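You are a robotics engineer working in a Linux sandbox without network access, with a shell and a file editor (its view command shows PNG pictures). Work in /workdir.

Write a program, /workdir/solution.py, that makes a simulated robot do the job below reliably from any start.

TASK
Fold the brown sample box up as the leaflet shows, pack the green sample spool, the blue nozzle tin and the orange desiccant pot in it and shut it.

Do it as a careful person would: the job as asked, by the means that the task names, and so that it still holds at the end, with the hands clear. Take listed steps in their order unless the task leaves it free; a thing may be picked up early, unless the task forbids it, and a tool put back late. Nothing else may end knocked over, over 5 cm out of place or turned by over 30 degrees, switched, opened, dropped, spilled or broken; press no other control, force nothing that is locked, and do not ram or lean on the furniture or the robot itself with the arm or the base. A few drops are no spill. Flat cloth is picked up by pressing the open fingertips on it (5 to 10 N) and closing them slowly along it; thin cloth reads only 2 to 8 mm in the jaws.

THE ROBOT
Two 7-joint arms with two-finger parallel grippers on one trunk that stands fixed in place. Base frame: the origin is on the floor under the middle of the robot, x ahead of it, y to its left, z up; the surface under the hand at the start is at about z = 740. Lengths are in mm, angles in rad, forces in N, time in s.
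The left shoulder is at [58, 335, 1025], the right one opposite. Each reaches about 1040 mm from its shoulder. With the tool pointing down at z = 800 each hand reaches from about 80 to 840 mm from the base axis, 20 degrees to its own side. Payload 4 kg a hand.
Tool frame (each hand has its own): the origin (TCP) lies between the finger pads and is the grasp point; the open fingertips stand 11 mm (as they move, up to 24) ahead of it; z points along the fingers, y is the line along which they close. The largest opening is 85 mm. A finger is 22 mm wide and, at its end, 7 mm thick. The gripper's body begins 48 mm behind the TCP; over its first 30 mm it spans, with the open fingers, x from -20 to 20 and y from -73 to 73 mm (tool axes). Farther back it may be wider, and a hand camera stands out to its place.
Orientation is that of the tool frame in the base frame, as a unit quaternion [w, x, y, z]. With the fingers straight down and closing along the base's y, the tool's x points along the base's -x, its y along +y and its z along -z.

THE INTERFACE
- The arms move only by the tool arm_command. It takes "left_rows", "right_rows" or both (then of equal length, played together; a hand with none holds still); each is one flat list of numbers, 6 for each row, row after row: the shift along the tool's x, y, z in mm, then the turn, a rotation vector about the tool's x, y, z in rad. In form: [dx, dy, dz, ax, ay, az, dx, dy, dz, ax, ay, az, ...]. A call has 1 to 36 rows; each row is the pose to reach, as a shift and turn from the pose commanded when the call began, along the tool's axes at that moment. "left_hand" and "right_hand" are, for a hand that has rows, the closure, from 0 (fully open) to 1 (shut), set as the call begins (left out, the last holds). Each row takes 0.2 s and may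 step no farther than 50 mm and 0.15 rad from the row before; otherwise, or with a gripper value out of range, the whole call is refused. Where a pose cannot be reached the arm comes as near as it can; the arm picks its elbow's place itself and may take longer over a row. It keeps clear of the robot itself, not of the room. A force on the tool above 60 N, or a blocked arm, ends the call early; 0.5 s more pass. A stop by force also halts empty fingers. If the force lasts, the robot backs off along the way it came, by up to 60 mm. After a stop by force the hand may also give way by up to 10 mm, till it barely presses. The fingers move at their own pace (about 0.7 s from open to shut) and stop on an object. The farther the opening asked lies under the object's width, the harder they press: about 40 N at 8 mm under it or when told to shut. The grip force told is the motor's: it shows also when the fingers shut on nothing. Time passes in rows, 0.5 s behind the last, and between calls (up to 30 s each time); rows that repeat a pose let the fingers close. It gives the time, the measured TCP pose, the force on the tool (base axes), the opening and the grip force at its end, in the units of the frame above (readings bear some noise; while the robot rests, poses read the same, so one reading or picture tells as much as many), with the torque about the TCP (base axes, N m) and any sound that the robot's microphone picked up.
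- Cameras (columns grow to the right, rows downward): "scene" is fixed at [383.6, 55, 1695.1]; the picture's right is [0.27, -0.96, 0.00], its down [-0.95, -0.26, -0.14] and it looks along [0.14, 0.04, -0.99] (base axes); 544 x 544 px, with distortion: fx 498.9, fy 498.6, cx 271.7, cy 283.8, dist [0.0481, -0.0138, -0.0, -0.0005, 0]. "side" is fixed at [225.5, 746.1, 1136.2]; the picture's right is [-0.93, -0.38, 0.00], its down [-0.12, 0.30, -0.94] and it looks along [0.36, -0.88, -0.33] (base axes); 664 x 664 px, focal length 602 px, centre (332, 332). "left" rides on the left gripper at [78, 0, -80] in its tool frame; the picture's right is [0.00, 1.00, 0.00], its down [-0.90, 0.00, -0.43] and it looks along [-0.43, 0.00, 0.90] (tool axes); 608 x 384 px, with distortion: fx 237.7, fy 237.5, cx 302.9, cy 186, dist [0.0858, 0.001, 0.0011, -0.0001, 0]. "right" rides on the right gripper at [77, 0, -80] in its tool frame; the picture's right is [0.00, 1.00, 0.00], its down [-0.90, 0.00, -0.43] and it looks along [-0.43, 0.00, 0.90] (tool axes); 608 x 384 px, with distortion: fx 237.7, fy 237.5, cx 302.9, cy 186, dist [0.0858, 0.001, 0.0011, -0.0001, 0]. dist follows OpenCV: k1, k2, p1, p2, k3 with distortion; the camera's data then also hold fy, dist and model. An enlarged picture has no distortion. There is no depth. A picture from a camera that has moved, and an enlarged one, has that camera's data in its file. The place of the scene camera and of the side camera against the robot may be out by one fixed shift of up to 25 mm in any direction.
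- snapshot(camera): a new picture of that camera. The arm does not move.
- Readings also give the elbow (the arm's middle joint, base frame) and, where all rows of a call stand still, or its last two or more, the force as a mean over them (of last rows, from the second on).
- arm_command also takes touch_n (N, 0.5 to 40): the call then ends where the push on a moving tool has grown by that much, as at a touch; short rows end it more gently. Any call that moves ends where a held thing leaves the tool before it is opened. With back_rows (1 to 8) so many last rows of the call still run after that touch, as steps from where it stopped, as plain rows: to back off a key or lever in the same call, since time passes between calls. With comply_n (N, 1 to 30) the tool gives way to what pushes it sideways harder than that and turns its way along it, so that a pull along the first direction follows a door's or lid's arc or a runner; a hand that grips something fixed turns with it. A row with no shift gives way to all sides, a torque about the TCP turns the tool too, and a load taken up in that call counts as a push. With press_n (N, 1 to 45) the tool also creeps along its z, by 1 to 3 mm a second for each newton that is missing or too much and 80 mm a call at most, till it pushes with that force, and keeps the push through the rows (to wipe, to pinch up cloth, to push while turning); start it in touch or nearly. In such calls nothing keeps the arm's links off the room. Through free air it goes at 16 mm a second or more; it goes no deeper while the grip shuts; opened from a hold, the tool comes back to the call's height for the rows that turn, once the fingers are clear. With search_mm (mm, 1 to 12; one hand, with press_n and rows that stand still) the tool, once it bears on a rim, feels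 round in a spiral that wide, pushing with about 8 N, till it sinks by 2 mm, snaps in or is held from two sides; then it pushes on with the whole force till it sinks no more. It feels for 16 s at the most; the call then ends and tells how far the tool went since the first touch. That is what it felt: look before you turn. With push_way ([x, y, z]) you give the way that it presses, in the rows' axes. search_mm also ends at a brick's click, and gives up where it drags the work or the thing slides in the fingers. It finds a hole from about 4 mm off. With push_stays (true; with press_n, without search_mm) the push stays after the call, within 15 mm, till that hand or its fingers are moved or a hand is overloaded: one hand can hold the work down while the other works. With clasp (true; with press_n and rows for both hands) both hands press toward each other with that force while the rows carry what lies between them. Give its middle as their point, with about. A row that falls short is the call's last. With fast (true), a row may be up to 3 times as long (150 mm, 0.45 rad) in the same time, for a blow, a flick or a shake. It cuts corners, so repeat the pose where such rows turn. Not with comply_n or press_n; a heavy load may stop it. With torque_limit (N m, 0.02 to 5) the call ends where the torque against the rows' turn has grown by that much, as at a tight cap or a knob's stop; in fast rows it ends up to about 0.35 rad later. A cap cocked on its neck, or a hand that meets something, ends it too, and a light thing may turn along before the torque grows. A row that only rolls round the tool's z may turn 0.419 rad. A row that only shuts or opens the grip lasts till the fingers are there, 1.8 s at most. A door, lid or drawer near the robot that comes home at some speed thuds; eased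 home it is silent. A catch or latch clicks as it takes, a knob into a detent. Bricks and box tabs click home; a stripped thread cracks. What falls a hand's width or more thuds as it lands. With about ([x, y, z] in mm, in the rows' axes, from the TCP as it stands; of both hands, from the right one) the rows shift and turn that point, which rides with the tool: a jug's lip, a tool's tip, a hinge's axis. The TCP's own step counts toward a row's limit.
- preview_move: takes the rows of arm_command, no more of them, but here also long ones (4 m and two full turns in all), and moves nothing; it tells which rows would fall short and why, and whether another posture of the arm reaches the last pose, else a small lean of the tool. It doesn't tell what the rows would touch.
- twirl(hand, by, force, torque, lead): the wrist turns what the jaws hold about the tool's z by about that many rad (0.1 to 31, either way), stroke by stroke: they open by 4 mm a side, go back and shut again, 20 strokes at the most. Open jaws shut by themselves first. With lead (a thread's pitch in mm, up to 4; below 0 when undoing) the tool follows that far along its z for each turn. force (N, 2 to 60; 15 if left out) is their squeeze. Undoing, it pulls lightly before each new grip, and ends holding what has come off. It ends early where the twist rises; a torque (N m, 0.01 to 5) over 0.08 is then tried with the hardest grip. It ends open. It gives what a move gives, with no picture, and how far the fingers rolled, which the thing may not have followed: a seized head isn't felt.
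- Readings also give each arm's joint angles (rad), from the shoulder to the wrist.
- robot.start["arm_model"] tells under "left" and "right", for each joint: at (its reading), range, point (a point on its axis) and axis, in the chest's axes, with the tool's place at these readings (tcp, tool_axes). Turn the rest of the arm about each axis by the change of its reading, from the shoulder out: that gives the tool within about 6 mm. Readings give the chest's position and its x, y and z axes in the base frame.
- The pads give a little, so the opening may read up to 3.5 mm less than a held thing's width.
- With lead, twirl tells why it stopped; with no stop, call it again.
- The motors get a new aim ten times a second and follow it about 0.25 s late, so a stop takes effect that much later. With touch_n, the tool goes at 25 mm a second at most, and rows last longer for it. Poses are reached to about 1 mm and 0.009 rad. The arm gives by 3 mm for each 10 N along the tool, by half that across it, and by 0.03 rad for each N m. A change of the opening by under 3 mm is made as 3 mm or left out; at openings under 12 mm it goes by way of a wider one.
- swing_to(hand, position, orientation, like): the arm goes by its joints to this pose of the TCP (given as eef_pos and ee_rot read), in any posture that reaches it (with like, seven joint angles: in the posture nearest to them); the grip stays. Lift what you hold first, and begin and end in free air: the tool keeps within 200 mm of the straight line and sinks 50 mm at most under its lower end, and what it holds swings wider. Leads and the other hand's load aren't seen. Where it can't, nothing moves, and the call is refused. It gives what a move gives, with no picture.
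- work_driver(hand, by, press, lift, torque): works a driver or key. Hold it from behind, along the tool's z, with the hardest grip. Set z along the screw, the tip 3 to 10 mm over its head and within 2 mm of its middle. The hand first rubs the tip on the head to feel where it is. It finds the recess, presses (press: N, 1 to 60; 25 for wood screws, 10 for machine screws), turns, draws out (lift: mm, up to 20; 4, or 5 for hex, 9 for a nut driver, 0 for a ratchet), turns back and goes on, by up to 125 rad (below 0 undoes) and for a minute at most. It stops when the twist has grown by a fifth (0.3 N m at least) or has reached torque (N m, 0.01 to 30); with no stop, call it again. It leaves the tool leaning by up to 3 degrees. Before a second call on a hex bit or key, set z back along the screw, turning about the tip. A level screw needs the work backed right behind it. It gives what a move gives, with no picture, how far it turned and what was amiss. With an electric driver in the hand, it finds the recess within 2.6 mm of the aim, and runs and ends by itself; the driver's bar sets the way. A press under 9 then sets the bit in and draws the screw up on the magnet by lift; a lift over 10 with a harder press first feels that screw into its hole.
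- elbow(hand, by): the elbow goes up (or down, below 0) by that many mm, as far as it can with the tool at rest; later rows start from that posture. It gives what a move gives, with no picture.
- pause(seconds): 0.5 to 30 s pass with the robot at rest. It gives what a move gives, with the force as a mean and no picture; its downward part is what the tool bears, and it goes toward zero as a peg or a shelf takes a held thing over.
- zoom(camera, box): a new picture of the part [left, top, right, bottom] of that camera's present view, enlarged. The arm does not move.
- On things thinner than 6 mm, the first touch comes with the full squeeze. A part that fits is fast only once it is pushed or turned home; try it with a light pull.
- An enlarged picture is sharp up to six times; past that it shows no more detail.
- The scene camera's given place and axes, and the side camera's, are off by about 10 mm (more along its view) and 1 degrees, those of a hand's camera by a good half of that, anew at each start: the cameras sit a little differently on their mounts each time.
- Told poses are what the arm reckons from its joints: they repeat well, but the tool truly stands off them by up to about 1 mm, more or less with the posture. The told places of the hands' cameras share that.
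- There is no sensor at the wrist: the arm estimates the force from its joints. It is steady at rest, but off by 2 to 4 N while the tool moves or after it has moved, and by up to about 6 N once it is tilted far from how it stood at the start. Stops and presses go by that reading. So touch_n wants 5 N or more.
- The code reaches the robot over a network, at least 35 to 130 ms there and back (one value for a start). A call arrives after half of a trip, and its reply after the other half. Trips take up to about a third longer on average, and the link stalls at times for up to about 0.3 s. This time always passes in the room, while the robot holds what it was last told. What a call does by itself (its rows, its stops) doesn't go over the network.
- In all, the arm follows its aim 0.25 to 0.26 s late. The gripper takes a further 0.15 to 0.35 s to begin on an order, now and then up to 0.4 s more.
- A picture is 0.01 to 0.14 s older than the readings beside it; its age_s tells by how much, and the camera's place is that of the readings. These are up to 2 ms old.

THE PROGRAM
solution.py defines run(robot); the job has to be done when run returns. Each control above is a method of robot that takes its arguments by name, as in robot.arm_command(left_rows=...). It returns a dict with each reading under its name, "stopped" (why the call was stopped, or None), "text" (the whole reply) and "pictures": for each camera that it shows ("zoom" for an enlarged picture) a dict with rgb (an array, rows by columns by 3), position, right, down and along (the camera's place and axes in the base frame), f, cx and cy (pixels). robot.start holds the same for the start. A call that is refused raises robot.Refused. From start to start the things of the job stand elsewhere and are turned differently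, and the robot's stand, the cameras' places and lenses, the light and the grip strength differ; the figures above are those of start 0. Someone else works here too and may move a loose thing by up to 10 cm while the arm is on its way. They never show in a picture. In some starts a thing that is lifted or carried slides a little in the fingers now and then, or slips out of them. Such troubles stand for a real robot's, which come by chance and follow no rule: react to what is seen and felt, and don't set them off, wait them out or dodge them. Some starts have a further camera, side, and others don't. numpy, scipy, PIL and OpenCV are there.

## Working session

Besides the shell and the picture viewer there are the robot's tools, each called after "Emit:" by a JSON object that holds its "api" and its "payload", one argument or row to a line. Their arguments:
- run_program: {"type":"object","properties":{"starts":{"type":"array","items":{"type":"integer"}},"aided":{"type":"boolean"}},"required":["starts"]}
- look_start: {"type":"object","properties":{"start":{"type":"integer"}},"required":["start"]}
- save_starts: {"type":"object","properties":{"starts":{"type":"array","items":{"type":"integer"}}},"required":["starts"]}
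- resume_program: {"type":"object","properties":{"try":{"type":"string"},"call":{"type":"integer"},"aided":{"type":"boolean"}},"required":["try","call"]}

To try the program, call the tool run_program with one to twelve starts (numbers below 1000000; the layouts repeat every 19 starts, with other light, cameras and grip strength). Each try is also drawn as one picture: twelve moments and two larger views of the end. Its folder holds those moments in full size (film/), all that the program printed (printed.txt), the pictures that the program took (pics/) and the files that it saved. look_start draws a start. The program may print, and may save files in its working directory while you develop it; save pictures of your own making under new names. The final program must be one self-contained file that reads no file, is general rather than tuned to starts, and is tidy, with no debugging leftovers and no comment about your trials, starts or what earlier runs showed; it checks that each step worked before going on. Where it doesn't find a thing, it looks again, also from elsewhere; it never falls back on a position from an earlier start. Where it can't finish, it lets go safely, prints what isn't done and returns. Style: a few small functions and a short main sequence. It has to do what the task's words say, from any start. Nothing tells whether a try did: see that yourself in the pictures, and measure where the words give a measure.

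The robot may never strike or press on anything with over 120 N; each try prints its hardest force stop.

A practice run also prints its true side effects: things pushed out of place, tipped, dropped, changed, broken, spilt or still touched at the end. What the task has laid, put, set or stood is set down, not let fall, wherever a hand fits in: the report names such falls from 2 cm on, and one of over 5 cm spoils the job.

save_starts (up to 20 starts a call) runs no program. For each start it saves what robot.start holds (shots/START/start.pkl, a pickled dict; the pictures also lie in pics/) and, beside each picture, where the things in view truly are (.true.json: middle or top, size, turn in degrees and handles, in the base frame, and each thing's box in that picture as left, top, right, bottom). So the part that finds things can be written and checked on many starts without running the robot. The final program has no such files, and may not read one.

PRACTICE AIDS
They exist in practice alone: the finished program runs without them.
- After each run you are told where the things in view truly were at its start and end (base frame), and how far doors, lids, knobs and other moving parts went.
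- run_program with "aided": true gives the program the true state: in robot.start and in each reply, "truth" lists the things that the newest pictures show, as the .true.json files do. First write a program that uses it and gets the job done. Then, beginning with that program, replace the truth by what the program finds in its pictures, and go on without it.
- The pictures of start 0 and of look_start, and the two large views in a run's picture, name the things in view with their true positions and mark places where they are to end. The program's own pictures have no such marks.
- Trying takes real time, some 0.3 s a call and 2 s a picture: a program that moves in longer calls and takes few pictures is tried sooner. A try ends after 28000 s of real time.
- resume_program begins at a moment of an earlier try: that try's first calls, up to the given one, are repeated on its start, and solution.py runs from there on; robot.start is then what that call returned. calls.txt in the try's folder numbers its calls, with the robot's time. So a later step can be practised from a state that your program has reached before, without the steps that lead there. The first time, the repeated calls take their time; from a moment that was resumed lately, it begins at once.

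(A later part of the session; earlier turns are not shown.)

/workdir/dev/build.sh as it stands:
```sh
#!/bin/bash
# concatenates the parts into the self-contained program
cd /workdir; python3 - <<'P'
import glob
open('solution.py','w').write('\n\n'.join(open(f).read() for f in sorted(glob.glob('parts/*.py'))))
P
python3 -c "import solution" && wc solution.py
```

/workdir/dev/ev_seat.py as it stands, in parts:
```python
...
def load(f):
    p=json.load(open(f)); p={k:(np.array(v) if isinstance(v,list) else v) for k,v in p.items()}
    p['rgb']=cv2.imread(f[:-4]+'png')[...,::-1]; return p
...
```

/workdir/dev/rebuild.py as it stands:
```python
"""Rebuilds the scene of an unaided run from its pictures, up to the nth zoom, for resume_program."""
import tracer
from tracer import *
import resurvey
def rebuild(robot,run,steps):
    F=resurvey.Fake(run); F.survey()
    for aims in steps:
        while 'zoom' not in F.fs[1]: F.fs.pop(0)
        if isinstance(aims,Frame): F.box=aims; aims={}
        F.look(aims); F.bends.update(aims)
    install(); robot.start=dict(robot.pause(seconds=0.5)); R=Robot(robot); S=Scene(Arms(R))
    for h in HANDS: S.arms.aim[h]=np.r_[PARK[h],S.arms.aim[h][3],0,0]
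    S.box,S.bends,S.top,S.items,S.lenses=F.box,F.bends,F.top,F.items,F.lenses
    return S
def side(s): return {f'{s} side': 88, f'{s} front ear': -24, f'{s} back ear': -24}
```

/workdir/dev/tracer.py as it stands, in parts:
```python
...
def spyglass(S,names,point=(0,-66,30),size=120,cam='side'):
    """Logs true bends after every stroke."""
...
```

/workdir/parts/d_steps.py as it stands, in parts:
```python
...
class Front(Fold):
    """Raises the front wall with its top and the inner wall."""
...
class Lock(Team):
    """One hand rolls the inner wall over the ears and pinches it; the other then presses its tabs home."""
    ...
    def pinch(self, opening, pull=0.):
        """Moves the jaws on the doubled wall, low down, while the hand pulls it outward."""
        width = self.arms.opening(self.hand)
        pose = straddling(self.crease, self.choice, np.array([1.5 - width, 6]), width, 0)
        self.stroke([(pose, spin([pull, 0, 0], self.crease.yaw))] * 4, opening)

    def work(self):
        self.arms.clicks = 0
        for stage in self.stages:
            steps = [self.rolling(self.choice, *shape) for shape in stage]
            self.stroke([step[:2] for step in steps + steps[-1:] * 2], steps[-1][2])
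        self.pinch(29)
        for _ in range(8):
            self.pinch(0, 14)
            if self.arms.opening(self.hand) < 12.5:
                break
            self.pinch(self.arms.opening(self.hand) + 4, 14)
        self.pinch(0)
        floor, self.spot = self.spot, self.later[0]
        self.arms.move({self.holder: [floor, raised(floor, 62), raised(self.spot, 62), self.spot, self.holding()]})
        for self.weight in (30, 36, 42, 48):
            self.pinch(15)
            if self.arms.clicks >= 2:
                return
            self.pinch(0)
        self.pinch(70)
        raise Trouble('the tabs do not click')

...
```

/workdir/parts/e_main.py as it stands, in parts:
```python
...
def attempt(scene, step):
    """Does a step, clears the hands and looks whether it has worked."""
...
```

Emit:
{"api": "resume_program", "payload": {
  "try": "155_start130",
  "call": 134,
  "aided": true
}}

```text
start 130: the program ran to its end; ended at 368 s after 53 calls; force stops 0; side effects: none; picture: runs/157_start130/film.png
truly, at the start (base frame, mm): brown sample box middle [452.0, -24.0, 741.0], turned 71.0 degrees; green sample spool middle [558.0, 200.0, 752.0], turned -115.0 degrees; brown sample box inside top [450.0, -23.0, 743.0], turned 71.0 degrees; blue nozzle tin middle [317.0, -205.0, 750.0], turned -99.0 degrees; orange desiccant pot middle [594.0, -218.0, 754.0], turned -19.0 degrees; brown sample box right side middle [489.0, 82.0, 741.0], turned to 0.0 degrees (shut 90.0, open 0.0); brown sample box right front ear middle [575.0, 52.0, 741.0], turned to -0.0 degrees (shut 90.0, open 0.0); brown sample box right back ear middle [405.0, 112.0, 741.0], turned to 0.0 degrees (shut 90.0, open 0.0); brown sample box left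 front ear middle [501.0, -160.0, 741.0], turned to -0.0 degrees (shut 90.0, open 0.0); brown sample box right lid wing middle [319.0, 132.0, 741.0], turned to 0.0 degrees (shut 90.0, open 0.0); brown sample box left side middle [415.0, -129.0, 741.0], turned to 0.0 degrees (shut 90.0, open 0.0); brown sample box front wall middle [537.0, -53.0, 741.0], turned to -0.0 degrees (shut 90.0, open 0.0); brown sample box back wall middle [367.0, 6.0, 741.0], turned to -0.0 degrees (shut 90.0, open 0.0); brown sample box wall top middle [559.0, -61.0, 741.0], turned to -0.0 degrees (shut 90.0, open 0.0); brown sample box inner wall middle [581.0, -69.0, 741.0], turned to -0.0 degrees (shut 90.0, open 0.0); brown sample box left back ear middle [331.0, -100.0, 741.0], turned to 0.0 degrees (shut 90.0, open 0.0)
truly, at the end (base frame, mm): brown sample box middle [448.0, -22.0, 742.0], turned 69.0 degrees; green sample spool middle [558.0, 200.0, 752.0], turned -115.0 degrees; brown sample box inside top [447.0, -21.0, 743.0], turned 69.0 degrees; blue nozzle tin middle [317.0, -205.0, 750.0], turned -99.0 degrees; orange desiccant pot middle [594.0, -218.0, 754.0], turned -19.0 degrees; yellow cloth middle [512.0, 529.0, 758.0], its own corners [[441.0, 600.0, 743.0], [511.0, 522.0, 743.0], [637.0, 484.0, 743.0], [444.0, 516.0, 743.0]], 25% lying open; planet carrier middle [569.0, -546.0, 758.0], turned -81.0 degrees; brown sample box right lid wing middle [319.0, 136.0, 742.0], turned to 0.0 degrees (shut 90.0, open 0.0); brown sample box left side middle [416.0, -107.0, 762.0], turned to 89.8 degrees (shut 90.0, open 0.0); ring gear middle [529.0, -672.0, 754.0], turned -108.0 degrees; brown sample box left front ear middle [487.0, -106.0, 762.0], turned to 89.5 degrees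 (shut 90.0, open 0.0); brown sample box left back ear middle [361.0, -62.0, 762.0], turned to 85.1 degrees (shut 90.0, open 0.0); brown sample box right back ear middle [409.0, 67.0, 762.0], turned to 83.1 degrees (shut 90.0, open 0.0); brown sample box right side middle [481.0, 64.0, 762.0], turned to 89.8 degrees (shut 90.0, open 0.0); brown sample box left lid wing middle [247.0, -55.0, 742.0], turned to 0.0 degrees (shut 90.0, open 0.0); brown sample box lid flap middle [210.0, 68.0, 741.0], turned to -0.0 degrees (shut 90.0, open 0.0)
truly, parts that move: brown sample box right side turns from 90 (shut) to 0 (open) degrees: 0 at the start, 0 to 89.8 on the way, 89.8 at the end; brown sample box right front ear turns from 90 (shut) to 0 (open) degrees: -0 at the start, -0 to 90.2 on the way, 89.5 at the end; brown sample box right back ear turns from 90 (shut) to 0 (open) degrees: 0 at the start, 0 to 83.1 on the way, 83.1 at the end; brown sample box left front ear turns from 90 (shut) to 0 (open) degrees: -0 at the start, -0 to 90.1 on the way, 89.5 at the end; brown sample box right lid wing turns from 90 (shut) to 0 (open) degrees: 0 at the start, 0 to 0 on the way, 0 at the end; brown sample box left side turns from 90 (shut) to 0 (open) degrees: 0 at the start, 0 to 89.8 on the way, 89.8 at the end; brown sample box front wall turns from 90 (shut) to 0 (open) degrees: -0 at the start, -0 to 90.7 on the way, 89.3 at the end; brown sample box back wall turns from 90 (shut) to 0 (open) degrees: -0 at the start, -0.9 to 0.5 on the way, -0.1 at the end
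```

```bash
cd /workdir && cat runs/157_start130/log.txt | cut -c1-250
```

```text
    t328  fw=91 top=27 iw=58 l [-1.6 -6.  14.7] w0.0/28N r [-0.8 -0.2  3.7] w45.5/2N
    t329  fw=91 top=48 iw=62 l [-1.6 -6.  14.7] w0.0/28N r [-0.8 -0.4  3.3] w40.3/2N
    t331  fw=90 top=52 iw=75 l [-1.4 -6.  14.7] w0.0/28N r [-1.1 -0.1  3. ] w35.3/4N
    t332  fw=88 top=56 iw=91 l [-1.4 -5.9 14.7] w0.0/27N r [-1.  -1.5  0.4] w26.5/5N
    t334  fw=88 top=55 iw=99 l [-1.4 -5.9 14.7] w0.0/28N r [-1.  -0.9  0.8] w23.2/4N
    t336  fw=87 top=51 iw=100 l [-1.4 -5.9 14.7] w0.0/28N r [-0.4  1.7  0.8] w29.2/1N
    t337  fw=91 top=57 iw=122 l [ -1.8 -15.2  17.8] w0.0/28N r [-1.2  2.  -1.8] w9.2/38N
    t339  fw=91 top=58 iw=121 l [-1.4 -3.9 14.7] w0.0/28N r [-0.5  0.9 -0.4] w9.2/38N
    t343  fw=89 top=71 iw=104 l [-1.2 -7.  20.5] w0.0/28N r [-0.6  0.8  0.4] w15.1/0N
    t345  fw=90 top=71 iw=109 l [-1.1 -6.4 20.5] w0.0/28N r [-0.4 -0.6 -0.5] w9.2/38N
   t346 #29  heard: click, click
    t346  fw=89 top=87 iw=92 l [-1.2 -9.1 23.2] w0.0/28N r [ 0.1  1.  -0.2] w15.1/0N
clicked [ 72.1 -63.9  45.2]
    t348  fw=89 top=91 iw=90 l [ -1.4 -10.   26.4] w0.0/28N r [0.5 0.6 0.2] w15.1/0N
42 [ 72.1 -63.2  44.4] [-1.9, 0.8, 38.9]
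    t349  fw=89 top=94 iw=87 l [ -1.6 -11.8  30. ] w0.0/28N r [0.4 0.5 0.2] w15.1/0N
48 [ 72.2 -63.5  44. ] [-2.2, 0.8, 43.7]
    t351  fw=89 top=92 iw=87 l [-0.2 -1.6  5.6] w0.0/28N r [ 0.6  0.3 -0.1] w15.1/0N
    t353  fw=89 top=94 iw=86 l [ -1.4 -10.5  27.4] w0.0/28N r [0.4 0.7 0.1] w15.1/0N
44 [ 72.3 -63.2  44.1]
    t355  fw=90 top=95 iw=86 l [-1.4 -9.9 27.6] w0.0/27N r [ 0.5 -0.4 -0.1] w9.5/38N
    t356  fw=90 top=95 iw=86 l [ -1.5 -10.5  27.4] w0.0/28N r [-0.3  0.5  0.3] w15.1/0N
44 [ 72.1 -63.2  44.1]
    t368 after fw=90? top=95? iw=86? l [ 0.5 -1.5  0.4] w0.0/31N r [ 0.8 -1.2 -0.1] w43.9/0N
```

```bash
cd /workdir && python3 - <<'EOF'
p='parts/d_steps.py'; s=open(p).read()
old="""            if self.arms.clicks >= 2:
                return
            self.pinch(0)
"""
new="""            if self.arms.clicks >= 2:
                self.weight = min(self.weight + 10, 48)     # the tabs click a little before they are fully down
                return self.pinch(15)
            self.pinch(0)
"""
assert old in s; open(p,'w').write(s.replace(old,new))
EOF
cat > solution.py <<'EOF'
import sys; sys.path.insert(0,'/workdir/dev')
from rebuild import *
def run(robot):
    try:
        S=rebuild(robot,'155_start130',[side('left'),side('right'),{'left front ear':86,'left back ear':86},{'right front ear':86,'right back ear':86},Front.bends])
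        lk=spyglass(S,['front wall','wall top','inner wall','left front ear','right front ear'],cam='scene')
        L=Lock(S); hold=L.holding
        def weak(force=(0,0,0)):
            if L.spot[2]>20: L.weight=4
            return hold(force)
        L.holding=weak
        ok=load.attempt(S,L); lk('after')
        for _ in range(3):
            if not ok: ok=load.attempt(S,Lock(S)); lk('after')
    except Exception: log(traceback.format_exc())
EOF
```

```text
(no output)
```

Emit:
{"api": "resume_program", "payload": {
  "try": "155_start130",
  "call": 134,
  "aided": true
}}

```text
start 130: the program ran to its end; ended at 442 s after 115 calls; force stops 0; side effects: none; picture: runs/158_start130/film.png
truly, at the start (base frame, mm): brown sample box middle [452.0, -24.0, 741.0], turned 71.0 degrees; green sample spool middle [558.0, 200.0, 752.0], turned -115.0 degrees; brown sample box inside top [450.0, -23.0, 743.0], turned 71.0 degrees; blue nozzle tin middle [317.0, -205.0, 750.0], turned -99.0 degrees; orange desiccant pot middle [594.0, -218.0, 754.0], turned -19.0 degrees; brown sample box right side middle [489.0, 82.0, 741.0], turned to 0.0 degrees (shut 90.0, open 0.0); brown sample box right front ear middle [575.0, 52.0, 741.0], turned to -0.0 degrees (shut 90.0, open 0.0); brown sample box right back ear middle [405.0, 112.0, 741.0], turned to 0.0 degrees (shut 90.0, open 0.0); brown sample box left front ear middle [501.0, -160.0, 741.0], turned to -0.0 degrees (shut 90.0, open 0.0); brown sample box right lid wing middle [319.0, 132.0, 741.0], turned to 0.0 degrees (shut 90.0, open 0.0); brown sample box left side middle [415.0, -129.0, 741.0], turned to 0.0 degrees (shut 90.0, open 0.0); brown sample box front wall middle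 [537.0, -53.0, 741.0], turned to -0.0 degrees (shut 90.0, open 0.0); brown sample box back wall middle [367.0, 6.0, 741.0], turned to -0.0 degrees (shut 90.0, open 0.0); brown sample box wall top middle [559.0, -61.0, 741.0], turned to -0.0 degrees (shut 90.0, open 0.0); brown sample box inner wall middle [581.0, -69.0, 741.0], turned to -0.0 degrees (shut 90.0, open 0.0); brown sample box left back ear middle [331.0, -100.0, 741.0], turned to 0.0 degrees (shut 90.0, open 0.0)
truly, at the end (base frame, mm): brown sample box middle [446.0, -25.0, 741.0], turned 70.0 degrees; green sample spool middle [558.0, 200.0, 752.0], turned -115.0 degrees; brown sample box inside top [444.0, -24.0, 743.0], turned 70.0 degrees; blue nozzle tin middle [317.0, -205.0, 750.0], turned -99.0 degrees; orange desiccant pot middle [594.0, -218.0, 754.0], turned -19.0 degrees; yellow cloth middle [512.0, 529.0, 758.0], its own corners [[441.0, 600.0, 743.0], [511.0, 522.0, 743.0], [637.0, 484.0, 743.0], [444.0, 516.0, 743.0]], 25% lying open; planet carrier middle [569.0, -546.0, 758.0], turned -81.0 degrees; brown sample box right lid wing middle [313.0, 131.0, 742.0], turned to 0.0 degrees (shut 90.0, open 0.0); brown sample box left side middle [415.0, -112.0, 762.0], turned to 89.0 degrees (shut 90.0, open 0.0); brown sample box left front ear middle [486.0, -109.0, 762.0], turned to 89.5 degrees (shut 90.0, open 0.0); ring gear middle [529.0, -672.0, 754.0], turned -108.0 degrees; brown sample box left back ear middle [359.0, -67.0, 762.0], turned to 85.0 degrees (shut 90.0, open 0.0); brown sample box right back ear middle [404.0, 63.0, 762.0], turned to 83.0 degrees (shut 90.0, open 0.0); brown sample box right side middle [477.0, 62.0, 762.0], turned to 89.0 degrees (shut 90.0,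 open 0.0); brown sample box left lid wing middle [245.0, -62.0, 741.0], turned to -0.0 degrees (shut 90.0, open 0.0); brown sample box wall top middle [508.0, -47.0, 783.0], turned to 86.8 degrees (shut 90.0, open 0.0)
truly, parts that move: brown sample box right side turns from 90 (shut) to 0 (open) degrees: 0 at the start, 0 to 89.6 on the way, 89 at the end; brown sample box right front ear turns from 90 (shut) to 0 (open) degrees: -0 at the start, -0 to 92.8 on the way, 89.5 at the end; brown sample box right back ear turns from 90 (shut) to 0 (open) degrees: 0 at the start, 0 to 83.1 on the way, 83 at the end; brown sample box left front ear turns from 90 (shut) to 0 (open) degrees: -0 at the start, -0 to 93.1 on the way, 89.5 at the end; brown sample box right lid wing turns from 90 (shut) to 0 (open) degrees: 0 at the start, 0 to 0 on the way, 0 at the end; brown sample box left side turns from 90 (shut) to 0 (open) degrees: 0 at the start, 0 to 89.6 on the way, 89 at the end; brown sample box front wall turns from 90 (shut) to 0 (open) degrees: -0 at the start, -0 to 90.8 on the way, 89.3 at the end; brown sample box back wall turns from 90 (shut) to 0 (open) degrees: -0 at the start, -0.5 to 0.4 on the way, -0 at the end
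```

```bash
cd /workdir && cat runs/158_start130/log.txt | cut -c1-200
```

```text
Lock  right 20 previews refused 0 (-35, -90, -10) room 34 hold [36. 45.] [71.  3.  9.]
    t326  fw=91 top=30 iw=57 LFE=90 RFE=90 l [-1.  -6.5 14.8] w0.0/28N r [ 0.8 -0.3  2.8] w45.5/1N
    t327  fw=91 top=50 iw=59 LFE=90 RFE=90 l [-1.  -6.5 14.8] w0.0/28N r [ 0.7 -0.   2.5] w40.0/1N
    t328  fw=87 top=58 iw=72 LFE=89 RFE=89 l [-1.1 -6.4 14.8] w0.0/28N r [ 0.3 -1.4  2.9] w33.7/4N
    t330  fw=90 top=61 iw=82 LFE=90 RFE=91 l [-1.1 -6.4 14.8] w0.0/28N r [ 0.3 -0.3  1.1] w27.5/3N
   t332 #16 stopped in row 4 (right hand): the held thing left the tool; the comma
    t333  fw=88 top=57 iw=100 LFE=89 RFE=89 l [-0.5 -5.9 14.6] w0.0/28N r [ 0.4 -0.4  0.8] w22.0/3N
    t335  fw=87 top=57 iw=97 LFE=89 RFE=89 l [-0.5 -5.9 14.6] w0.0/28N r [ 0.7  1.7 -0. ] w29.5/2N
    t336  fw=91 top=59 iw=120 LFE=90 RFE=90 l [ -0.7 -16.8  17.5] w0.0/28N r [ 0.3  2.2 -2. ] w9.2/38N
    t338  fw=91 top=60 iw=120 LFE=90 RFE=90 l [-0.5 -5.1 14.6] w0.0/28N r [ 1.   1.4 -0.6] w9.2/38N
    t343  fw=89 top=59 iw=111 LFE=90 RFE=90 l [-0.6 -3.   4.8] w0.0/28N r [0.5 0.  0.1] w16.0/2N
    t344  fw=91 top=61 iw=119 LFE=90 RFE=90 l [-1.  -1.6  4.6] w0.0/28N r [-0.5 -1.9  0. ] w9.5/37N
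    t346  fw=90 top=60 iw=113 LFE=90 RFE=90 l [-0.9 -2.7  4.6] w0.0/28N r [-0.2 -0.1 -0.1] w14.0/2N
    t347  fw=90 top=61 iw=118 LFE=90 RFE=90 l [-0.8 -1.6  4.4] w0.0/28N r [ 0.  -1.8 -0. ] w9.5/37N
    t349  fw=89 top=61 iw=109 LFE=90 RFE=90 l [-0.8 -2.7  4.4] w0.0/28N r [ 0.2  1.  -0.1] w16.0/2N
    t350  fw=90 top=62 iw=118 LFE=90 RFE=90 l [-0.9 -1.5  4.5] w0.0/28N r [-0.1 -1.8  0.1] w9.5/38N
    t352  fw=90 top=61 iw=112 LFE=90 RFE=90 l [-0.7 -2.4  4.8] w0.0/28N r [ 0.5 -0.2  0.3] w13.7/2N
    t354  fw=90 top=62 iw=118 LFE=90 RFE=90 l [-0.7 -1.8  4.3] w0.0/28N r [ 0.  -1.   0.4] w9.5/37N
    t356  fw=89 top=52 iw=75 LFE=90 RFE=89 l [-0.9 -4.1  5.3] w0.0/28N r [-0.3  0.1 -0. ] w70.7/0N
  ! Lock: the tabs do not click
  look t366 #49 box [446.4 -25.6  70.4] err [-1.7  0.  -0.6] LS=89 LFE=88 LBE=85 RBE=83 RS=88 iw=69~22 RFE=89 fw=89~56 top=52~34
  NOT DONE
    t366 after fw=89? top=52? iw=69 LFE=88 RFE=89? l [-0.5 -1.6 -1.6] w0.0/30N r [-0.  -0.4 -0.4] w70.7/0N
Lock  right 23 previews refused 0 (-35, -90, 0) room 37 hold [36. 45.] [70.  7. 19.]
    t379  fw=76 top=42 iw=69 LFE=89 RFE=89 l [-0.2 -6.2 14.4] w0.0/28N r [-0.9 -2.3  3.7] w46.4/1N
    t380  fw=91 top=40 iw=75 LFE=90 RFE=90 l [-0.2 -6.2 14.4] w0.0/28N r [ 0.1 -1.8  2.9] w41.9/2N
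    t383  fw=91 top=47 iw=90 LFE=90 RFE=90 l [-0.2 -6.2 14.4] w0.0/28N r [-0.2 -3.4  3.8] w37.3/1N
    t385  fw=91 top=58 iw=98 LFE=93 RFE=93 l [-0.1 -6.  14.4] w0.0/28N r [-0.3 -4.8  4.4] w32.8/7N
    t386  fw=91 top=61 iw=94 LFE=91 RFE=90 l [-0.1 -5.9 14.4] w0.0/27N r [-0.1 -1.7  5.3] w32.8/20N
    t388  fw=91 top=71 iw=92 LFE=90 RFE=90 l [-0.1 -5.9 14.4] w0.0/28N r [ 0.4 -0.7  3.5] w35.3/12N
    t390  fw=88 top=71 iw=96 LFE=89 RFE=89 l [ -0.7 -17.1  17.3] w0.0/28N r [0.3 6.7 2.4] w35.3/11N
    t397  fw=85 top=50 iw=95 LFE=89 RFE=89 l [ -0.4 -16.   17.2] w0.0/28N r [ 1.2 10.9  5.4] w43.2/3N
    t399  fw=89 top=53 iw=112 LFE=90 RFE=90 l [ -0.4 -15.9  17.2] w0.0/28N r [0.  1.6 2. ] w35.3/14N
    t401  fw=90 top=66 iw=101 LFE=90 RFE=90 l [ -0.1 -14.8  17.1] w0.0/28N r [-1.5 -2.1  2.4] w40.9/4N
    t403  fw=91 top=68 iw=112 LFE=90 RFE=90 l [ -0.1 -12.2  16.9] w0.0/28N r [-2.2 -4.3  2.6] w35.6/17N
    t405  fw=90 top=63 iw=110 LFE=90 RFE=90 l [ -0.1 -11.8  16.9] w0.0/28N r [-1.  -3.2  2.2] w41.6/0N
    t407  fw=91 top=68 iw=112 LFE=90 RFE=90 l [ -0.  -11.6  16.9] w0.0/28N r [-1.1 -4.   2.8] w35.6/17N
    t409  fw=89 top=64 iw=107 LFE=90 RFE=90 l [  0.1 -11.5  17.1] w0.0/28N r [-0.9 -0.7  1.8] w44.8/3N
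    t411  fw=91 top=68 iw=112 LFE=90 RFE=90 l [  0.2 -11.2  17.1] w0.0/28N r [-1.1 -4.8  2.9] w36.0/16N
    t413  fw=90 top=62 iw=110 LFE=90 RFE=90 l [  0.2 -11.   17.1] w0.0/28N r [-0.7 -1.4  2.2] w44.8/3N
    t414  fw=91 top=68 iw=112 LFE=90 RFE=90 l [ -0.1 -10.8  17.1] w0.0/28N r [-0.7 -4.7  2.8] w36.0/17N
    t416  fw=89 top=63 iw=109 LFE=90 RFE=90 l [ -0.  -10.7  17.1] w0.0/29N r [-0.9 -0.8  1.8] w44.8/3N
    t418  fw=91 top=68 iw=112 LFE=90 RFE=90 l [ -0.1 -10.5  17.1] w0.0/28N r [-0.8 -4.2  2.6] w36.0/17N
    t420  fw=89 top=59 iw=106 LFE=89 RFE=89 l [ -0.1 -10.3  17.1] w0.0/28N r [-0.8  1.4  0.2] w40.0/1N
    t422  fw=90 top=61 iw=118 LFE=90 RFE=90 l [ -0.2 -10.3  17.1] w0.0/28N r [-0.9  3.9 -0.1] w9.2/38N
    t423  fw=90 top=62 iw=118 LFE=90 RFE=90 l [-0.6 -1.9 14.4] w0.0/27N r [ 0.8  3.4 -0.1] w9.2/38N
   t428 #102  heard: click, click
    t428  fw=91 top=81 iw=98 LFE=90 RFE=90 l [ 0.1 -7.8 19.4] w0.0/28N r [-0.7 -0.   0.4] w14.8/0N
    t429  fw=91 top=84 iw=95 LFE=90 RFE=90 l [ -0.  -10.3  25.6] w0.0/27N r [-0.3  0.3  0.1] w15.1/0N
  look t440 #112 box [445.3 -27.   70.1] err [-2.1 -0.1  0.1] iw=95~96 fw=91~90 top=87~84
    t440 after fw=91? top=87 iw=95? LFE=90 RFE=90? l [ 0.5  0.3 -0.6] w0.0/30N r [ 0.7 -0.4 -0.7] w43.9/0N
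```

```bash
cd /workdir && bash dev/build.sh && cp solution.py backup/solution_17a.py && diff solution.py backup/solution_16b.py; python3 -m py_compile solution.py && wc -l solution.py && awk 'length>120' solution.py | wc -l
```

```text
 1550  9190 74056 solution.py
1127,1128c1127
<                 self.weight = min(self.weight + 10, 48)     # the tabs click a little before they are fully down
<                 return self.pinch(15)
---
>                 return
1550 solution.py
0
```

Emit:
{"api": "run_program", "payload": {
  "starts": [135,136,137,138,139,140,141,142,143,144,145,149]
}}

```text
start 135: the program ran to its end; ended at 716 s after 339 calls; force stops 0; side effects: none; picture: runs/159_start135/film.png
truly, at the start (base frame, mm): brown sample box middle [543.0, 23.0, 741.0], turned -74.0 degrees; green sample spool middle [767.0, 289.0, 752.0], turned 30.0 degrees; brown sample box inside top [545.0, 24.0, 743.0], turned -74.0 degrees; blue nozzle tin middle [521.0, -162.0, 750.0], turned -169.0 degrees; orange desiccant pot middle [755.0, -107.0, 754.0], turned -13.0 degrees; brown sample box left side middle [513.0, 131.0, 741.0], turned to 0.0 degrees (shut 90.0, open 0.0); brown sample box right front ear middle [485.0, -109.0, 741.0], turned to -0.0 degrees (shut 90.0, open 0.0); brown sample box left back ear middle [599.0, 155.0, 741.0], turned to 0.0 degrees (shut 90.0, open 0.0); brown sample box right side middle [573.0, -85.0, 741.0], turned to 0.0 degrees (shut 90.0, open 0.0); brown sample box left front ear middle [425.0, 106.0, 741.0], turned to -0.0 degrees (shut 90.0, open 0.0); brown sample box left lid wing middle [686.0, 169.0, 741.0], turned to 0.0 degrees (shut 90.0, open 0.0); brown sample box back wall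 middle [630.0, 47.0, 741.0], turned to -0.0 degrees (shut 90.0, open 0.0); brown sample box front wall middle [457.0, -1.0, 741.0], turned to -0.0 degrees (shut 90.0, open 0.0); brown sample box right back ear middle [659.0, -61.0, 741.0], turned to 0.0 degrees (shut 90.0, open 0.0); brown sample box wall top middle [434.0, -7.0, 741.0], turned to -0.0 degrees (shut 90.0, open 0.0); brown sample box inner wall middle [411.0, -14.0, 741.0], turned to -0.0 degrees (shut 90.0, open 0.0)
truly, at the end (base frame, mm): brown sample box middle [511.0, -42.0, 741.0], turned 0.0 degrees; green sample spool middle [464.0, -33.0, 755.0], turned 99.0 degrees; brown sample box inside top [511.0, -41.0, 743.0], turned 0.0 degrees; blue nozzle tin middle [564.0, -37.0, 753.0], turned -90.0 degrees; orange desiccant pot middle [519.0, -21.0, 757.0], turned 152.0 degrees; brown sample box left front ear middle [445.0, -108.0, 762.0], turned to 89.5 degrees (shut 90.0, open 0.0); brown sample box wall top middle [511.0, -108.0, 782.0], turned to 91.3 degrees (shut 90.0, open 0.0); brown sample box front wall middle [511.0, -112.0, 762.0], turned to 89.3 degrees (shut 90.0, open 0.0); brown sample box inner wall middle [511.0, -104.0, 762.0], turned to 87.7 degrees (shut 90.0, open 0.0); brown sample box lid flap middle [511.0, -100.0, 763.0], turned to 85.1 degrees (shut 90.0, open 0.0); brown sample box left side middle [419.0, -42.0, 762.0], turned to 89.9 degrees (shut 90.0, open 0.0); brown sample box left lid wing middle [423.0, -38.0, 766.0], turned to 88.7 degrees (shut 90.0, open 0.0); brown sample box right front ear middle [577.0, -108.0, 762.0], turned to 89.5 degrees (shut 90.0, open 0.0); yellow cloth middle [662.0, 579.0, 758.0], its own corners [[591.0, 650.0, 743.0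], [661.0, 572.0, 743.0], [787.0, 534.0, 743.0], [594.0, 566.0, 743.0]], 25% lying open; brown sample box lid middle [511.0, -35.0, 781.0], turned to 94.3 degrees (shut 90.0, open 0.0); ring gear middle [679.0, -622.0, 754.0], turned -108.0 degrees
truly, parts that move: brown sample box left side turns from 90 (shut) to 0 (open) degrees: 0 at the start, 0 to 154.5 on the way, 89.9 at the end; brown sample box right front ear turns from 90 (shut) to 0 (open) degrees: -0 at the start, -55.1 to 145.1 on the way, 89.5 at the end; brown sample box left back ear turns from 90 (shut) to 0 (open) degrees: 0 at the start, -58.7 to 149.9 on the way, 89.3 at the end; brown sample box right side turns from 90 (shut) to 0 (open) degrees: 0 at the start, 0 to 153.5 on the way, 90 at the end; brown sample box left front ear turns from 90 (shut) to 0 (open) degrees: -0 at the start, -58.7 to 144.2 on the way, 89.5 at the end; brown sample box left lid wing turns from 90 (shut) to 0 (open) degrees: 0 at the start, -0.4 to 158.1 on the way, 88.7 at the end; brown sample box back wall turns from 90 (shut) to 0 (open) degrees: -0 at the start, -0.5 to 90.7 on the way, 86.9 at the end; brown sample box front wall turns from 90 (shut) to 0 (open) degrees: -0 at the start, -0.1 to 90.6 on the way, 89.3 at the end
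Pack: the green sample spool has been moved
The box is folded, packed and shut.

start 136: the program ran to its end; ended at 701 s after 344 calls; force stops 0; side effects: none; picture: runs/159_start136/film.png
truly, at the start (base frame, mm): brown sample box middle [520.0, 39.0, 741.0], turned -109.0 degrees; green sample spool middle [582.0, 217.0, 752.0], turned 147.0 degrees; brown sample box inside top [521.0, 38.0, 743.0], turned -109.0 degrees; blue nozzle tin middle [568.0, -202.0, 750.0], turned -158.0 degrees; orange desiccant pot middle [705.0, -194.0, 754.0], turned 147.0 degrees; brown sample box left side middle [556.0, 145.0, 741.0], turned to 0.0 degrees (shut 90.0, open 0.0); brown sample box left front ear middle [469.0, 174.0, 741.0], turned to -0.0 degrees (shut 90.0, open 0.0); brown sample box front wall middle [435.0, 67.0, 741.0], turned to -0.0 degrees (shut 90.0, open 0.0); brown sample box left back ear middle [640.0, 116.0, 741.0], turned to 0.0 degrees (shut 90.0, open 0.0); brown sample box wall top middle [412.0, 75.0, 741.0], turned to -0.0 degrees (shut 90.0, open 0.0); brown sample box inner wall middle [390.0, 83.0, 741.0], turned to -0.0 degrees (shut 90.0, open 0.0); brown sample box back wall middle [605.0, 10.0, 741.0], turned to -0.0 degrees (shut 90.0, open 0.0); brown sample box right back ear middle [568.0, -96.0, 741.0], turned to 0.0 degrees (shut 90.0, open 0.0); brown sample box right side middle [484.0, -68.0, 741.0], turned to 0.0 degrees (shut 90.0, open 0.0); brown sample box right lid wing middle [654.0, -115.0, 741.0], turned to 0.0 degrees (shut 90.0, open 0.0); brown sample box left lid wing middle [720.0, 78.0, 741.0], turned to 0.0 degrees (shut 90.0, open 0.0)
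truly, at the end (base frame, mm): brown sample box middle [515.0, -45.0, 741.0], turned 2.0 degrees; green sample spool middle [471.0, -36.0, 755.0], turned -108.0 degrees; brown sample box inside top [515.0, -44.0, 743.0], turned 2.0 degrees; blue nozzle tin middle [572.0, -29.0, 753.0], turned -91.0 degrees; orange desiccant pot middle [525.0, -15.0, 757.0], turned -107.0 degrees; brown sample box left front ear middle [452.0, -114.0, 762.0], turned to 89.5 degrees (shut 90.0, open 0.0); brown sample box wall top middle [518.0, -111.0, 782.0], turned to 91.5 degrees (shut 90.0, open 0.0); brown sample box front wall middle [518.0, -115.0, 762.0], turned to 89.3 degrees (shut 90.0, open 0.0); brown sample box inner wall middle [517.0, -107.0, 762.0], turned to 87.5 degrees (shut 90.0, open 0.0); brown sample box lid flap middle [517.0, -103.0, 764.0], turned to 85.3 degrees (shut 90.0, open 0.0); yellow cloth middle [662.0, 529.0, 758.0], its own corners [[591.0, 600.0, 743.0], [661.0, 522.0, 743.0], [787.0, 484.0, 743.0], [594.0, 516.0, 743.0]], 25% lying open; brown sample box left side middle [423.0, -49.0, 762.0], turned to 89.8 degrees (shut 90.0, open 0.0); brown sample box left lid wing middle [428.0, -44.0, 766.0], turned to 89.7 degrees (shut 90.0, open 0.0); brown sample box right front ear middle [583.0, -108.0, 762.0], turned to 89.5 degrees (shut 90.0, open 0.0); brown sample box lid middle [515.0, -38.0, 781.0], turned to 94.1 degrees (shut 90.0, open 0.0); brown sample box left back ear middle [444.0, 18.0, 762.0], turned to 89.3 degrees (shut 90.0, open 0.0)
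truly, parts that move: brown sample box left side turns from 90 (shut) to 0 (open) degrees: 0 at the start, 0 to 154.3 on the way, 89.8 at the end; brown sample box left front ear turns from 90 (shut) to 0 (open) degrees: -0 at the start, -57.9 to 142.7 on the way, 89.5 at the end; brown sample box front wall turns from 90 (shut) to 0 (open) degrees: -0 at the start, -0.2 to 90.7 on the way, 89.3 at the end; brown sample box left back ear turns from 90 (shut) to 0 (open) degrees: 0 at the start, -57.8 to 146.1 on the way, 89.3 at the end; brown sample box wall top turns from 90 (shut) to 0 (open) degrees: -0 at the start, -0.2 to 98.1 on the way, 91.5 at the end; brown sample box inner wall turns from 90 (shut) to 0 (open) degrees: -0 at the start, -0.3 to 108.3 on the way, 87.5 at the end; brown sample box back wall turns from 90 (shut) to 0 (open) degrees: -0 at the start, -0.4 to 90.7 on the way, 87 at the end; brown sample box right back ear turns from 90 (shut) to 0 (open) degrees: 0 at the start, -48.5 to 150.7 on the way, 89.3 at the end
The box is folded, packed and shut.

start 137: the program ran to its end; ended at 665 s after 324 calls; force stops 0; side effects: none; picture: runs/159_start137/film.png
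truly, at the start (base frame, mm): brown sample box middle [580.0, -11.0, 741.0], turned -98.0 degrees; green sample spool middle [624.0, 188.0, 752.0], turned 19.0 degrees; brown sample box inside top [581.0, -12.0, 743.0], turned -98.0 degrees; blue nozzle tin middle [556.0, -253.0, 750.0], turned -55.0 degrees; orange desiccant pot middle [781.0, -208.0, 754.0], turned -114.0 degrees; brown sample box left front ear middle [506.0, 113.0, 741.0], turned to -0.0 degrees (shut 90.0, open 0.0); brown sample box left side middle [596.0, 100.0, 741.0], turned to 0.0 degrees (shut 90.0, open 0.0); brown sample box front wall middle [491.0, 2.0, 741.0], turned to -0.0 degrees (shut 90.0, open 0.0); brown sample box wall top middle [467.0, 5.0, 741.0], turned to -0.0 degrees (shut 90.0, open 0.0); brown sample box inner wall middle [444.0, 9.0, 741.0], turned to -0.0 degrees (shut 90.0, open 0.0); brown sample box left back ear middle [684.0, 86.0, 741.0], turned to 0.0 degrees (shut 90.0, open 0.0); brown sample box right front ear middle [473.0, -109.0, 741.0], turned to -0.0 degrees (shut 90.0, open 0.0); brown sample box right side middle [563.0, -122.0, 741.0], turned to 0.0 degrees (shut 90.0, open 0.0); brown sample box back wall middle [669.0, -24.0, 741.0], turned to -0.0 degrees (shut 90.0, open 0.0); brown sample box right back ear middle [651.0, -135.0, 741.0], turned to 0.0 degrees (shut 90.0, open 0.0); brown sample box left lid wing middle [770.0, 64.0, 741.0], turned to 0.0 degrees (shut 90.0, open 0.0)
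truly, at the end (base frame, mm): brown sample box middle [560.0, -38.0, 741.0], turned 1.0 degrees; green sample spool middle [517.0, -28.0, 755.0], turned 109.0 degrees; brown sample box inside top [560.0, -37.0, 743.0], turned 1.0 degrees; blue nozzle tin middle [617.0, -31.0, 753.0], turned 90.0 degrees; orange desiccant pot middle [572.0, -16.0, 757.0], turned 51.0 degrees; brown sample box left front ear middle [496.0, -105.0, 762.0], turned to 89.5 degrees (shut 90.0, open 0.0); brown sample box wall top middle [561.0, -104.0, 782.0], turned to 91.2 degrees (shut 90.0, open 0.0); brown sample box front wall middle [561.0, -108.0, 762.0], turned to 89.3 degrees (shut 90.0, open 0.0); brown sample box inner wall middle [561.0, -101.0, 762.0], turned to 87.8 degrees (shut 90.0, open 0.0); brown sample box lid flap middle [561.0, -96.0, 762.0], turned to 84.6 degrees (shut 90.0, open 0.0); brown sample box left side middle [469.0, -39.0, 762.0], turned to 90.4 degrees (shut 90.0, open 0.0); yellow cloth middle [713.0, 479.0, 758.0], its own corners [[641.0, 550.0, 743.0], [711.0, 472.0, 743.0], [838.0, 435.0, 743.0], [644.0, 466.0, 743.0]], 25% lying open; brown sample box left lid wing middle [473.0, -34.0, 765.0], turned to 88.8 degrees (shut 90.0, open 0.0); brown sample box right front ear middle [627.0, -103.0, 762.0], turned to 89.5 degrees (shut 90.0, open 0.0); brown sample box left back ear middle [492.0, 27.0, 762.0], turned to 89.3 degrees (shut 90.0, open 0.0)
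truly, parts that move: brown sample box left front ear turns from 90 (shut) to 0 (open) degrees: -0 at the start, -56 to 140.8 on the way, 89.5 at the end; brown sample box left side turns from 90 (shut) to 0 (open) degrees: 0 at the start, 0 to 153.7 on the way, 90.4 at the end; brown sample box front wall turns from 90 (shut) to 0 (open) degrees: -0 at the start, -0.1 to 90.9 on the way, 89.3 at the end; brown sample box wall top turns from 90 (shut) to 0 (open) degrees: -0 at the start, -1.6 to 98.1 on the way, 91.2 at the end; brown sample box inner wall turns from 90 (shut) to 0 (open) degrees: -0 at the start, -2.3 to 109.2 on the way, 87.8 at the end; brown sample box left back ear turns from 90 (shut) to 0 (open) degrees: 0 at the start, -55.9 to 144.6 on the way, 89.3 at the end; brown sample box right front ear turns from 90 (shut) to 0 (open) degrees: -0 at the start, -58.5 to 150.2 on the way, 89.5 at the end; brown sample box right side turns from 90 (shut) to 0 (open) degrees: 0 at the start, 0 to 154.5 on the way, 90 at the end
The box is folded, packed and shut.

start 138: the program ran to its end; ended at 656 s after 325 calls; force stops 0; side effects: none; picture: runs/159_start138/film.png
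truly, at the start (base frame, mm): brown sample box middle [512.0, -54.0, 741.0], turned -69.0 degrees; green sample spool middle [559.0, 197.0, 752.0], turned 22.0 degrees; brown sample box inside top [513.0, -54.0, 743.0], turned -69.0 degrees; blue nozzle tin middle [422.0, -259.0, 750.0], turned -37.0 degrees; orange desiccant pot middle [642.0, -250.0, 754.0], turned -116.0 degrees; brown sample box right front ear middle [465.0, -191.0, 741.0], turned to -0.0 degrees (shut 90.0, open 0.0); brown sample box right side middle [551.0, -159.0, 741.0], turned to 0.0 degrees (shut 90.0, open 0.0); brown sample box left side middle [472.0, 51.0, 741.0], turned to 0.0 degrees (shut 90.0, open 0.0); brown sample box left front ear middle [387.0, 18.0, 741.0], turned to -0.0 degrees (shut 90.0, open 0.0); brown sample box left back ear middle [555.0, 82.0, 741.0], turned to 0.0 degrees (shut 90.0, open 0.0); brown sample box right back ear middle [634.0, -127.0, 741.0], turned to 0.0 degrees (shut 90.0, open 0.0); brown sample box front wall middle [427.0, -86.0, 741.0], turned to -0.0 degrees (shut 90.0, open 0.0); brown sample box wall top middle [405.0, -94.0, 741.0], turned to -0.0 degrees (shut 90.0, open 0.0); brown sample box back wall middle [596.0, -23.0, 741.0], turned to -0.0 degrees (shut 90.0, open 0.0); brown sample box inner wall middle [383.0, -102.0, 741.0], turned to -0.0 degrees (shut 90.0, open 0.0); brown sample box left lid wing middle [641.0, 104.0, 741.0], turned to 0.0 degrees (shut 90.0, open 0.0)
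truly, at the end (base frame, mm): brown sample box middle [487.0, -42.0, 741.0], turned 0.0 degrees; green sample spool middle [438.0, -32.0, 755.0], turned 97.0 degrees; brown sample box inside top [487.0, -40.0, 743.0], turned 0.0 degrees; blue nozzle tin middle [536.0, -38.0, 753.0], turned 88.0 degrees; orange desiccant pot middle [493.0, -22.0, 757.0], turned -27.0 degrees; yellow cloth middle [613.0, 479.0, 758.0], its own corners [[541.0, 549.0, 743.0], [611.0, 472.0, 743.0], [738.0, 434.0, 743.0], [544.0, 466.0, 743.0]], 25% lying open; brown sample box left front ear middle [421.0, -107.0, 762.0], turned to 89.5 degrees (shut 90.0, open 0.0); brown sample box wall top middle [487.0, -108.0, 782.0], turned to 91.4 degrees (shut 90.0, open 0.0); brown sample box front wall middle [487.0, -111.0, 762.0], turned to 89.3 degrees (shut 90.0, open 0.0); brown sample box inner wall middle [487.0, -104.0, 762.0], turned to 87.6 degrees (shut 90.0, open 0.0); brown sample box lid flap middle [487.0, -99.0, 763.0], turned to 85.1 degrees (shut 90.0, open 0.0); brown sample box right front ear middle [553.0, -108.0, 762.0], turned to 89.5 degrees (shut 90.0, open 0.0); brown sample box left side middle [396.0, -41.0, 762.0], turned to 89.8 degrees (shut 90.0, open 0.0); brown sample box left lid wing middle [400.0, -37.0, 766.0], turned to 90.0 degrees (shut 90.0, open 0.0); brown sample box lid middle [487.0, -35.0, 781.0], turned to 94.3 degrees (shut 90.0, open 0.0); brown sample box left back ear middle [419.0, 25.0, 762.0], turned to 89.3 degrees (shut 90.0, open 0.0)
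truly, parts that move: brown sample box right front ear turns from 90 (shut) to 0 (open) degrees: -0 at the start, -56.4 to 140 on the way, 89.5 at the end; brown sample box right side turns from 90 (shut) to 0 (open) degrees: 0 at the start, 0 to 153.8 on the way, 90.4 at the end; brown sample box left side turns from 90 (shut) to 0 (open) degrees: 0 at the start, 0 to 154 on the way, 89.8 at the end; brown sample box left front ear turns from 90 (shut) to 0 (open) degrees: -0 at the start, -57.1 to 147.7 on the way, 89.5 at the end; brown sample box left back ear turns from 90 (shut) to 0 (open) degrees: 0 at the start, -57 to 151.1 on the way, 89.3 at the end; brown sample box right back ear turns from 90 (shut) to 0 (open) degrees: 0 at the start, -56.4 to 147.3 on the way, 89.3 at the end; brown sample box front wall turns from 90 (shut) to 0 (open) degrees: -0 at the start, -0.2 to 90.7 on the way, 89.3 at the end; brown sample box wall top turns from 90 (shut) to 0 (open) degrees: -0 at the start, -0 to 97.6 on the way, 91.4 at the end
The box is folded, packed and shut.

start 139: the program ran to its end; ended at 672 s after 324 calls; force stops 0; side effects: none; picture: runs/159_start139/film.png
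truly, at the start (base frame, mm): brown sample box middle [473.0, 43.0, 741.0], turned -88.0 degrees; green sample spool middle [431.0, 245.0, 752.0], turned 18.0 degrees; brown sample box inside top [475.0, 43.0, 743.0], turned -88.0 degrees; blue nozzle tin middle [487.0, -153.0, 750.0], turned 33.0 degrees; orange desiccant pot middle [373.0, -145.0, 754.0], turned 95.0 degrees; brown sample box right side middle [477.0, -69.0, 741.0], turned to 0.0 degrees (shut 90.0, open 0.0); brown sample box right back ear middle [566.0, -66.0, 741.0], turned to 0.0 degrees (shut 90.0, open 0.0); brown sample box right front ear middle [385.0, -72.0, 741.0], turned to -0.0 degrees (shut 90.0, open 0.0); brown sample box left side middle [470.0, 155.0, 741.0], turned to 0.0 degrees (shut 90.0, open 0.0); brown sample box right lid wing middle [653.0, -54.0, 741.0], turned to 0.0 degrees (shut 90.0, open 0.0); brown sample box left front ear middle [378.0, 152.0, 741.0], turned to -0.0 degrees (shut 90.0, open 0.0); brown sample box left back ear middle [559.0, 158.0, 741.0], turned to 0.0 degrees (shut 90.0, open 0.0); brown sample box back wall middle [563.0, 46.0, 741.0], turned to -0.0 degrees (shut 90.0, open 0.0); brown sample box front wall middle [383.0, 40.0, 741.0], turned to -0.0 degrees (shut 90.0, open 0.0); brown sample box wall top middle [360.0, 40.0, 741.0], turned to -0.0 degrees (shut 90.0, open 0.0); brown sample box inner wall middle [336.0, 39.0, 741.0], turned to 0.0 degrees (shut 90.0, open 0.0)
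truly, at the end (base frame, mm): brown sample box middle [491.0, -38.0, 741.0], turned 0.0 degrees; green sample spool middle [446.0, -27.0, 755.0], turned 107.0 degrees; brown sample box inside top [491.0, -36.0, 743.0], turned 0.0 degrees; blue nozzle tin middle [542.0, -31.0, 753.0], turned 90.0 degrees; orange desiccant pot middle [499.0, -16.0, 757.0], turned -175.0 degrees; planet carrier middle [569.0, -496.0, 758.0], turned -81.0 degrees; yellow cloth middle [513.0, 579.0, 758.0], its own corners [[441.0, 649.0, 743.0], [511.0, 572.0, 743.0], [638.0, 534.0, 743.0], [444.0, 566.0, 743.0]], 25% lying open; ring gear middle [529.0, -622.0, 754.0], turned -108.0 degrees; brown sample box left front ear middle [425.0, -104.0, 762.0], turned to 89.5 degrees (shut 90.0, open 0.0); brown sample box wall top middle [491.0, -104.0, 782.0], turned to 92.0 degrees (shut 90.0, open 0.0); brown sample box front wall middle [491.0, -107.0, 762.0], turned to 89.3 degrees (shut 90.0, open 0.0); brown sample box inner wall middle [491.0, -100.0, 762.0], turned to 87.1 degrees (shut 90.0, open 0.0); brown sample box lid flap middle [491.0, -96.0, 763.0], turned to 85.1 degrees (shut 90.0, open 0.0); brown sample box right front ear middle [557.0, -104.0, 762.0], turned to 89.5 degrees (shut 90.0, open 0.0); brown sample box left side middle [399.0, -38.0, 762.0], turned to 89.8 degrees (shut 90.0, open 0.0); brown sample box left lid wing middle [404.0, -33.0, 766.0], turned to 90.4 degrees (shut 90.0, open 0.0)
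truly, parts that move: brown sample box right side turns from 90 (shut) to 0 (open) degrees: 0 at the start, 0 to 154.3 on the way, 90.4 at the end; brown sample box right back ear turns from 90 (shut) to 0 (open) degrees: 0 at the start, -57.9 to 149.8 on the way, 89.3 at the end; brown sample box right front ear turns from 90 (shut) to 0 (open) degrees: -0 at the start, -58 to 148.7 on the way, 89.5 at the end; brown sample box left side turns from 90 (shut) to 0 (open) degrees: 0 at the start, 0 to 153.2 on the way, 89.8 at the end; brown sample box right lid wing turns from 90 (shut) to 0 (open) degrees: 0 at the start, 0 to 162.6 on the way, 95.4 at the end; brown sample box left front ear turns from 90 (shut) to 0 (open) degrees: -0 at the start, -54.3 to 144.9 on the way, 89.5 at the end; brown sample box left back ear turns from 90 (shut) to 0 (open) degrees: 0 at the start, -54.3 to 145.7 on the way, 89.3 at the end; brown sample box back wall turns from 90 (shut) to 0 (open) degrees: -0 at the start, -0.2 to 90.7 on the way, 87 at the end
The box is folded, packed and shut.

start 140: the program ran to its end; ended at 690 s after 349 calls; force stops 0; side effects: none; picture: runs/159_start140/film.png
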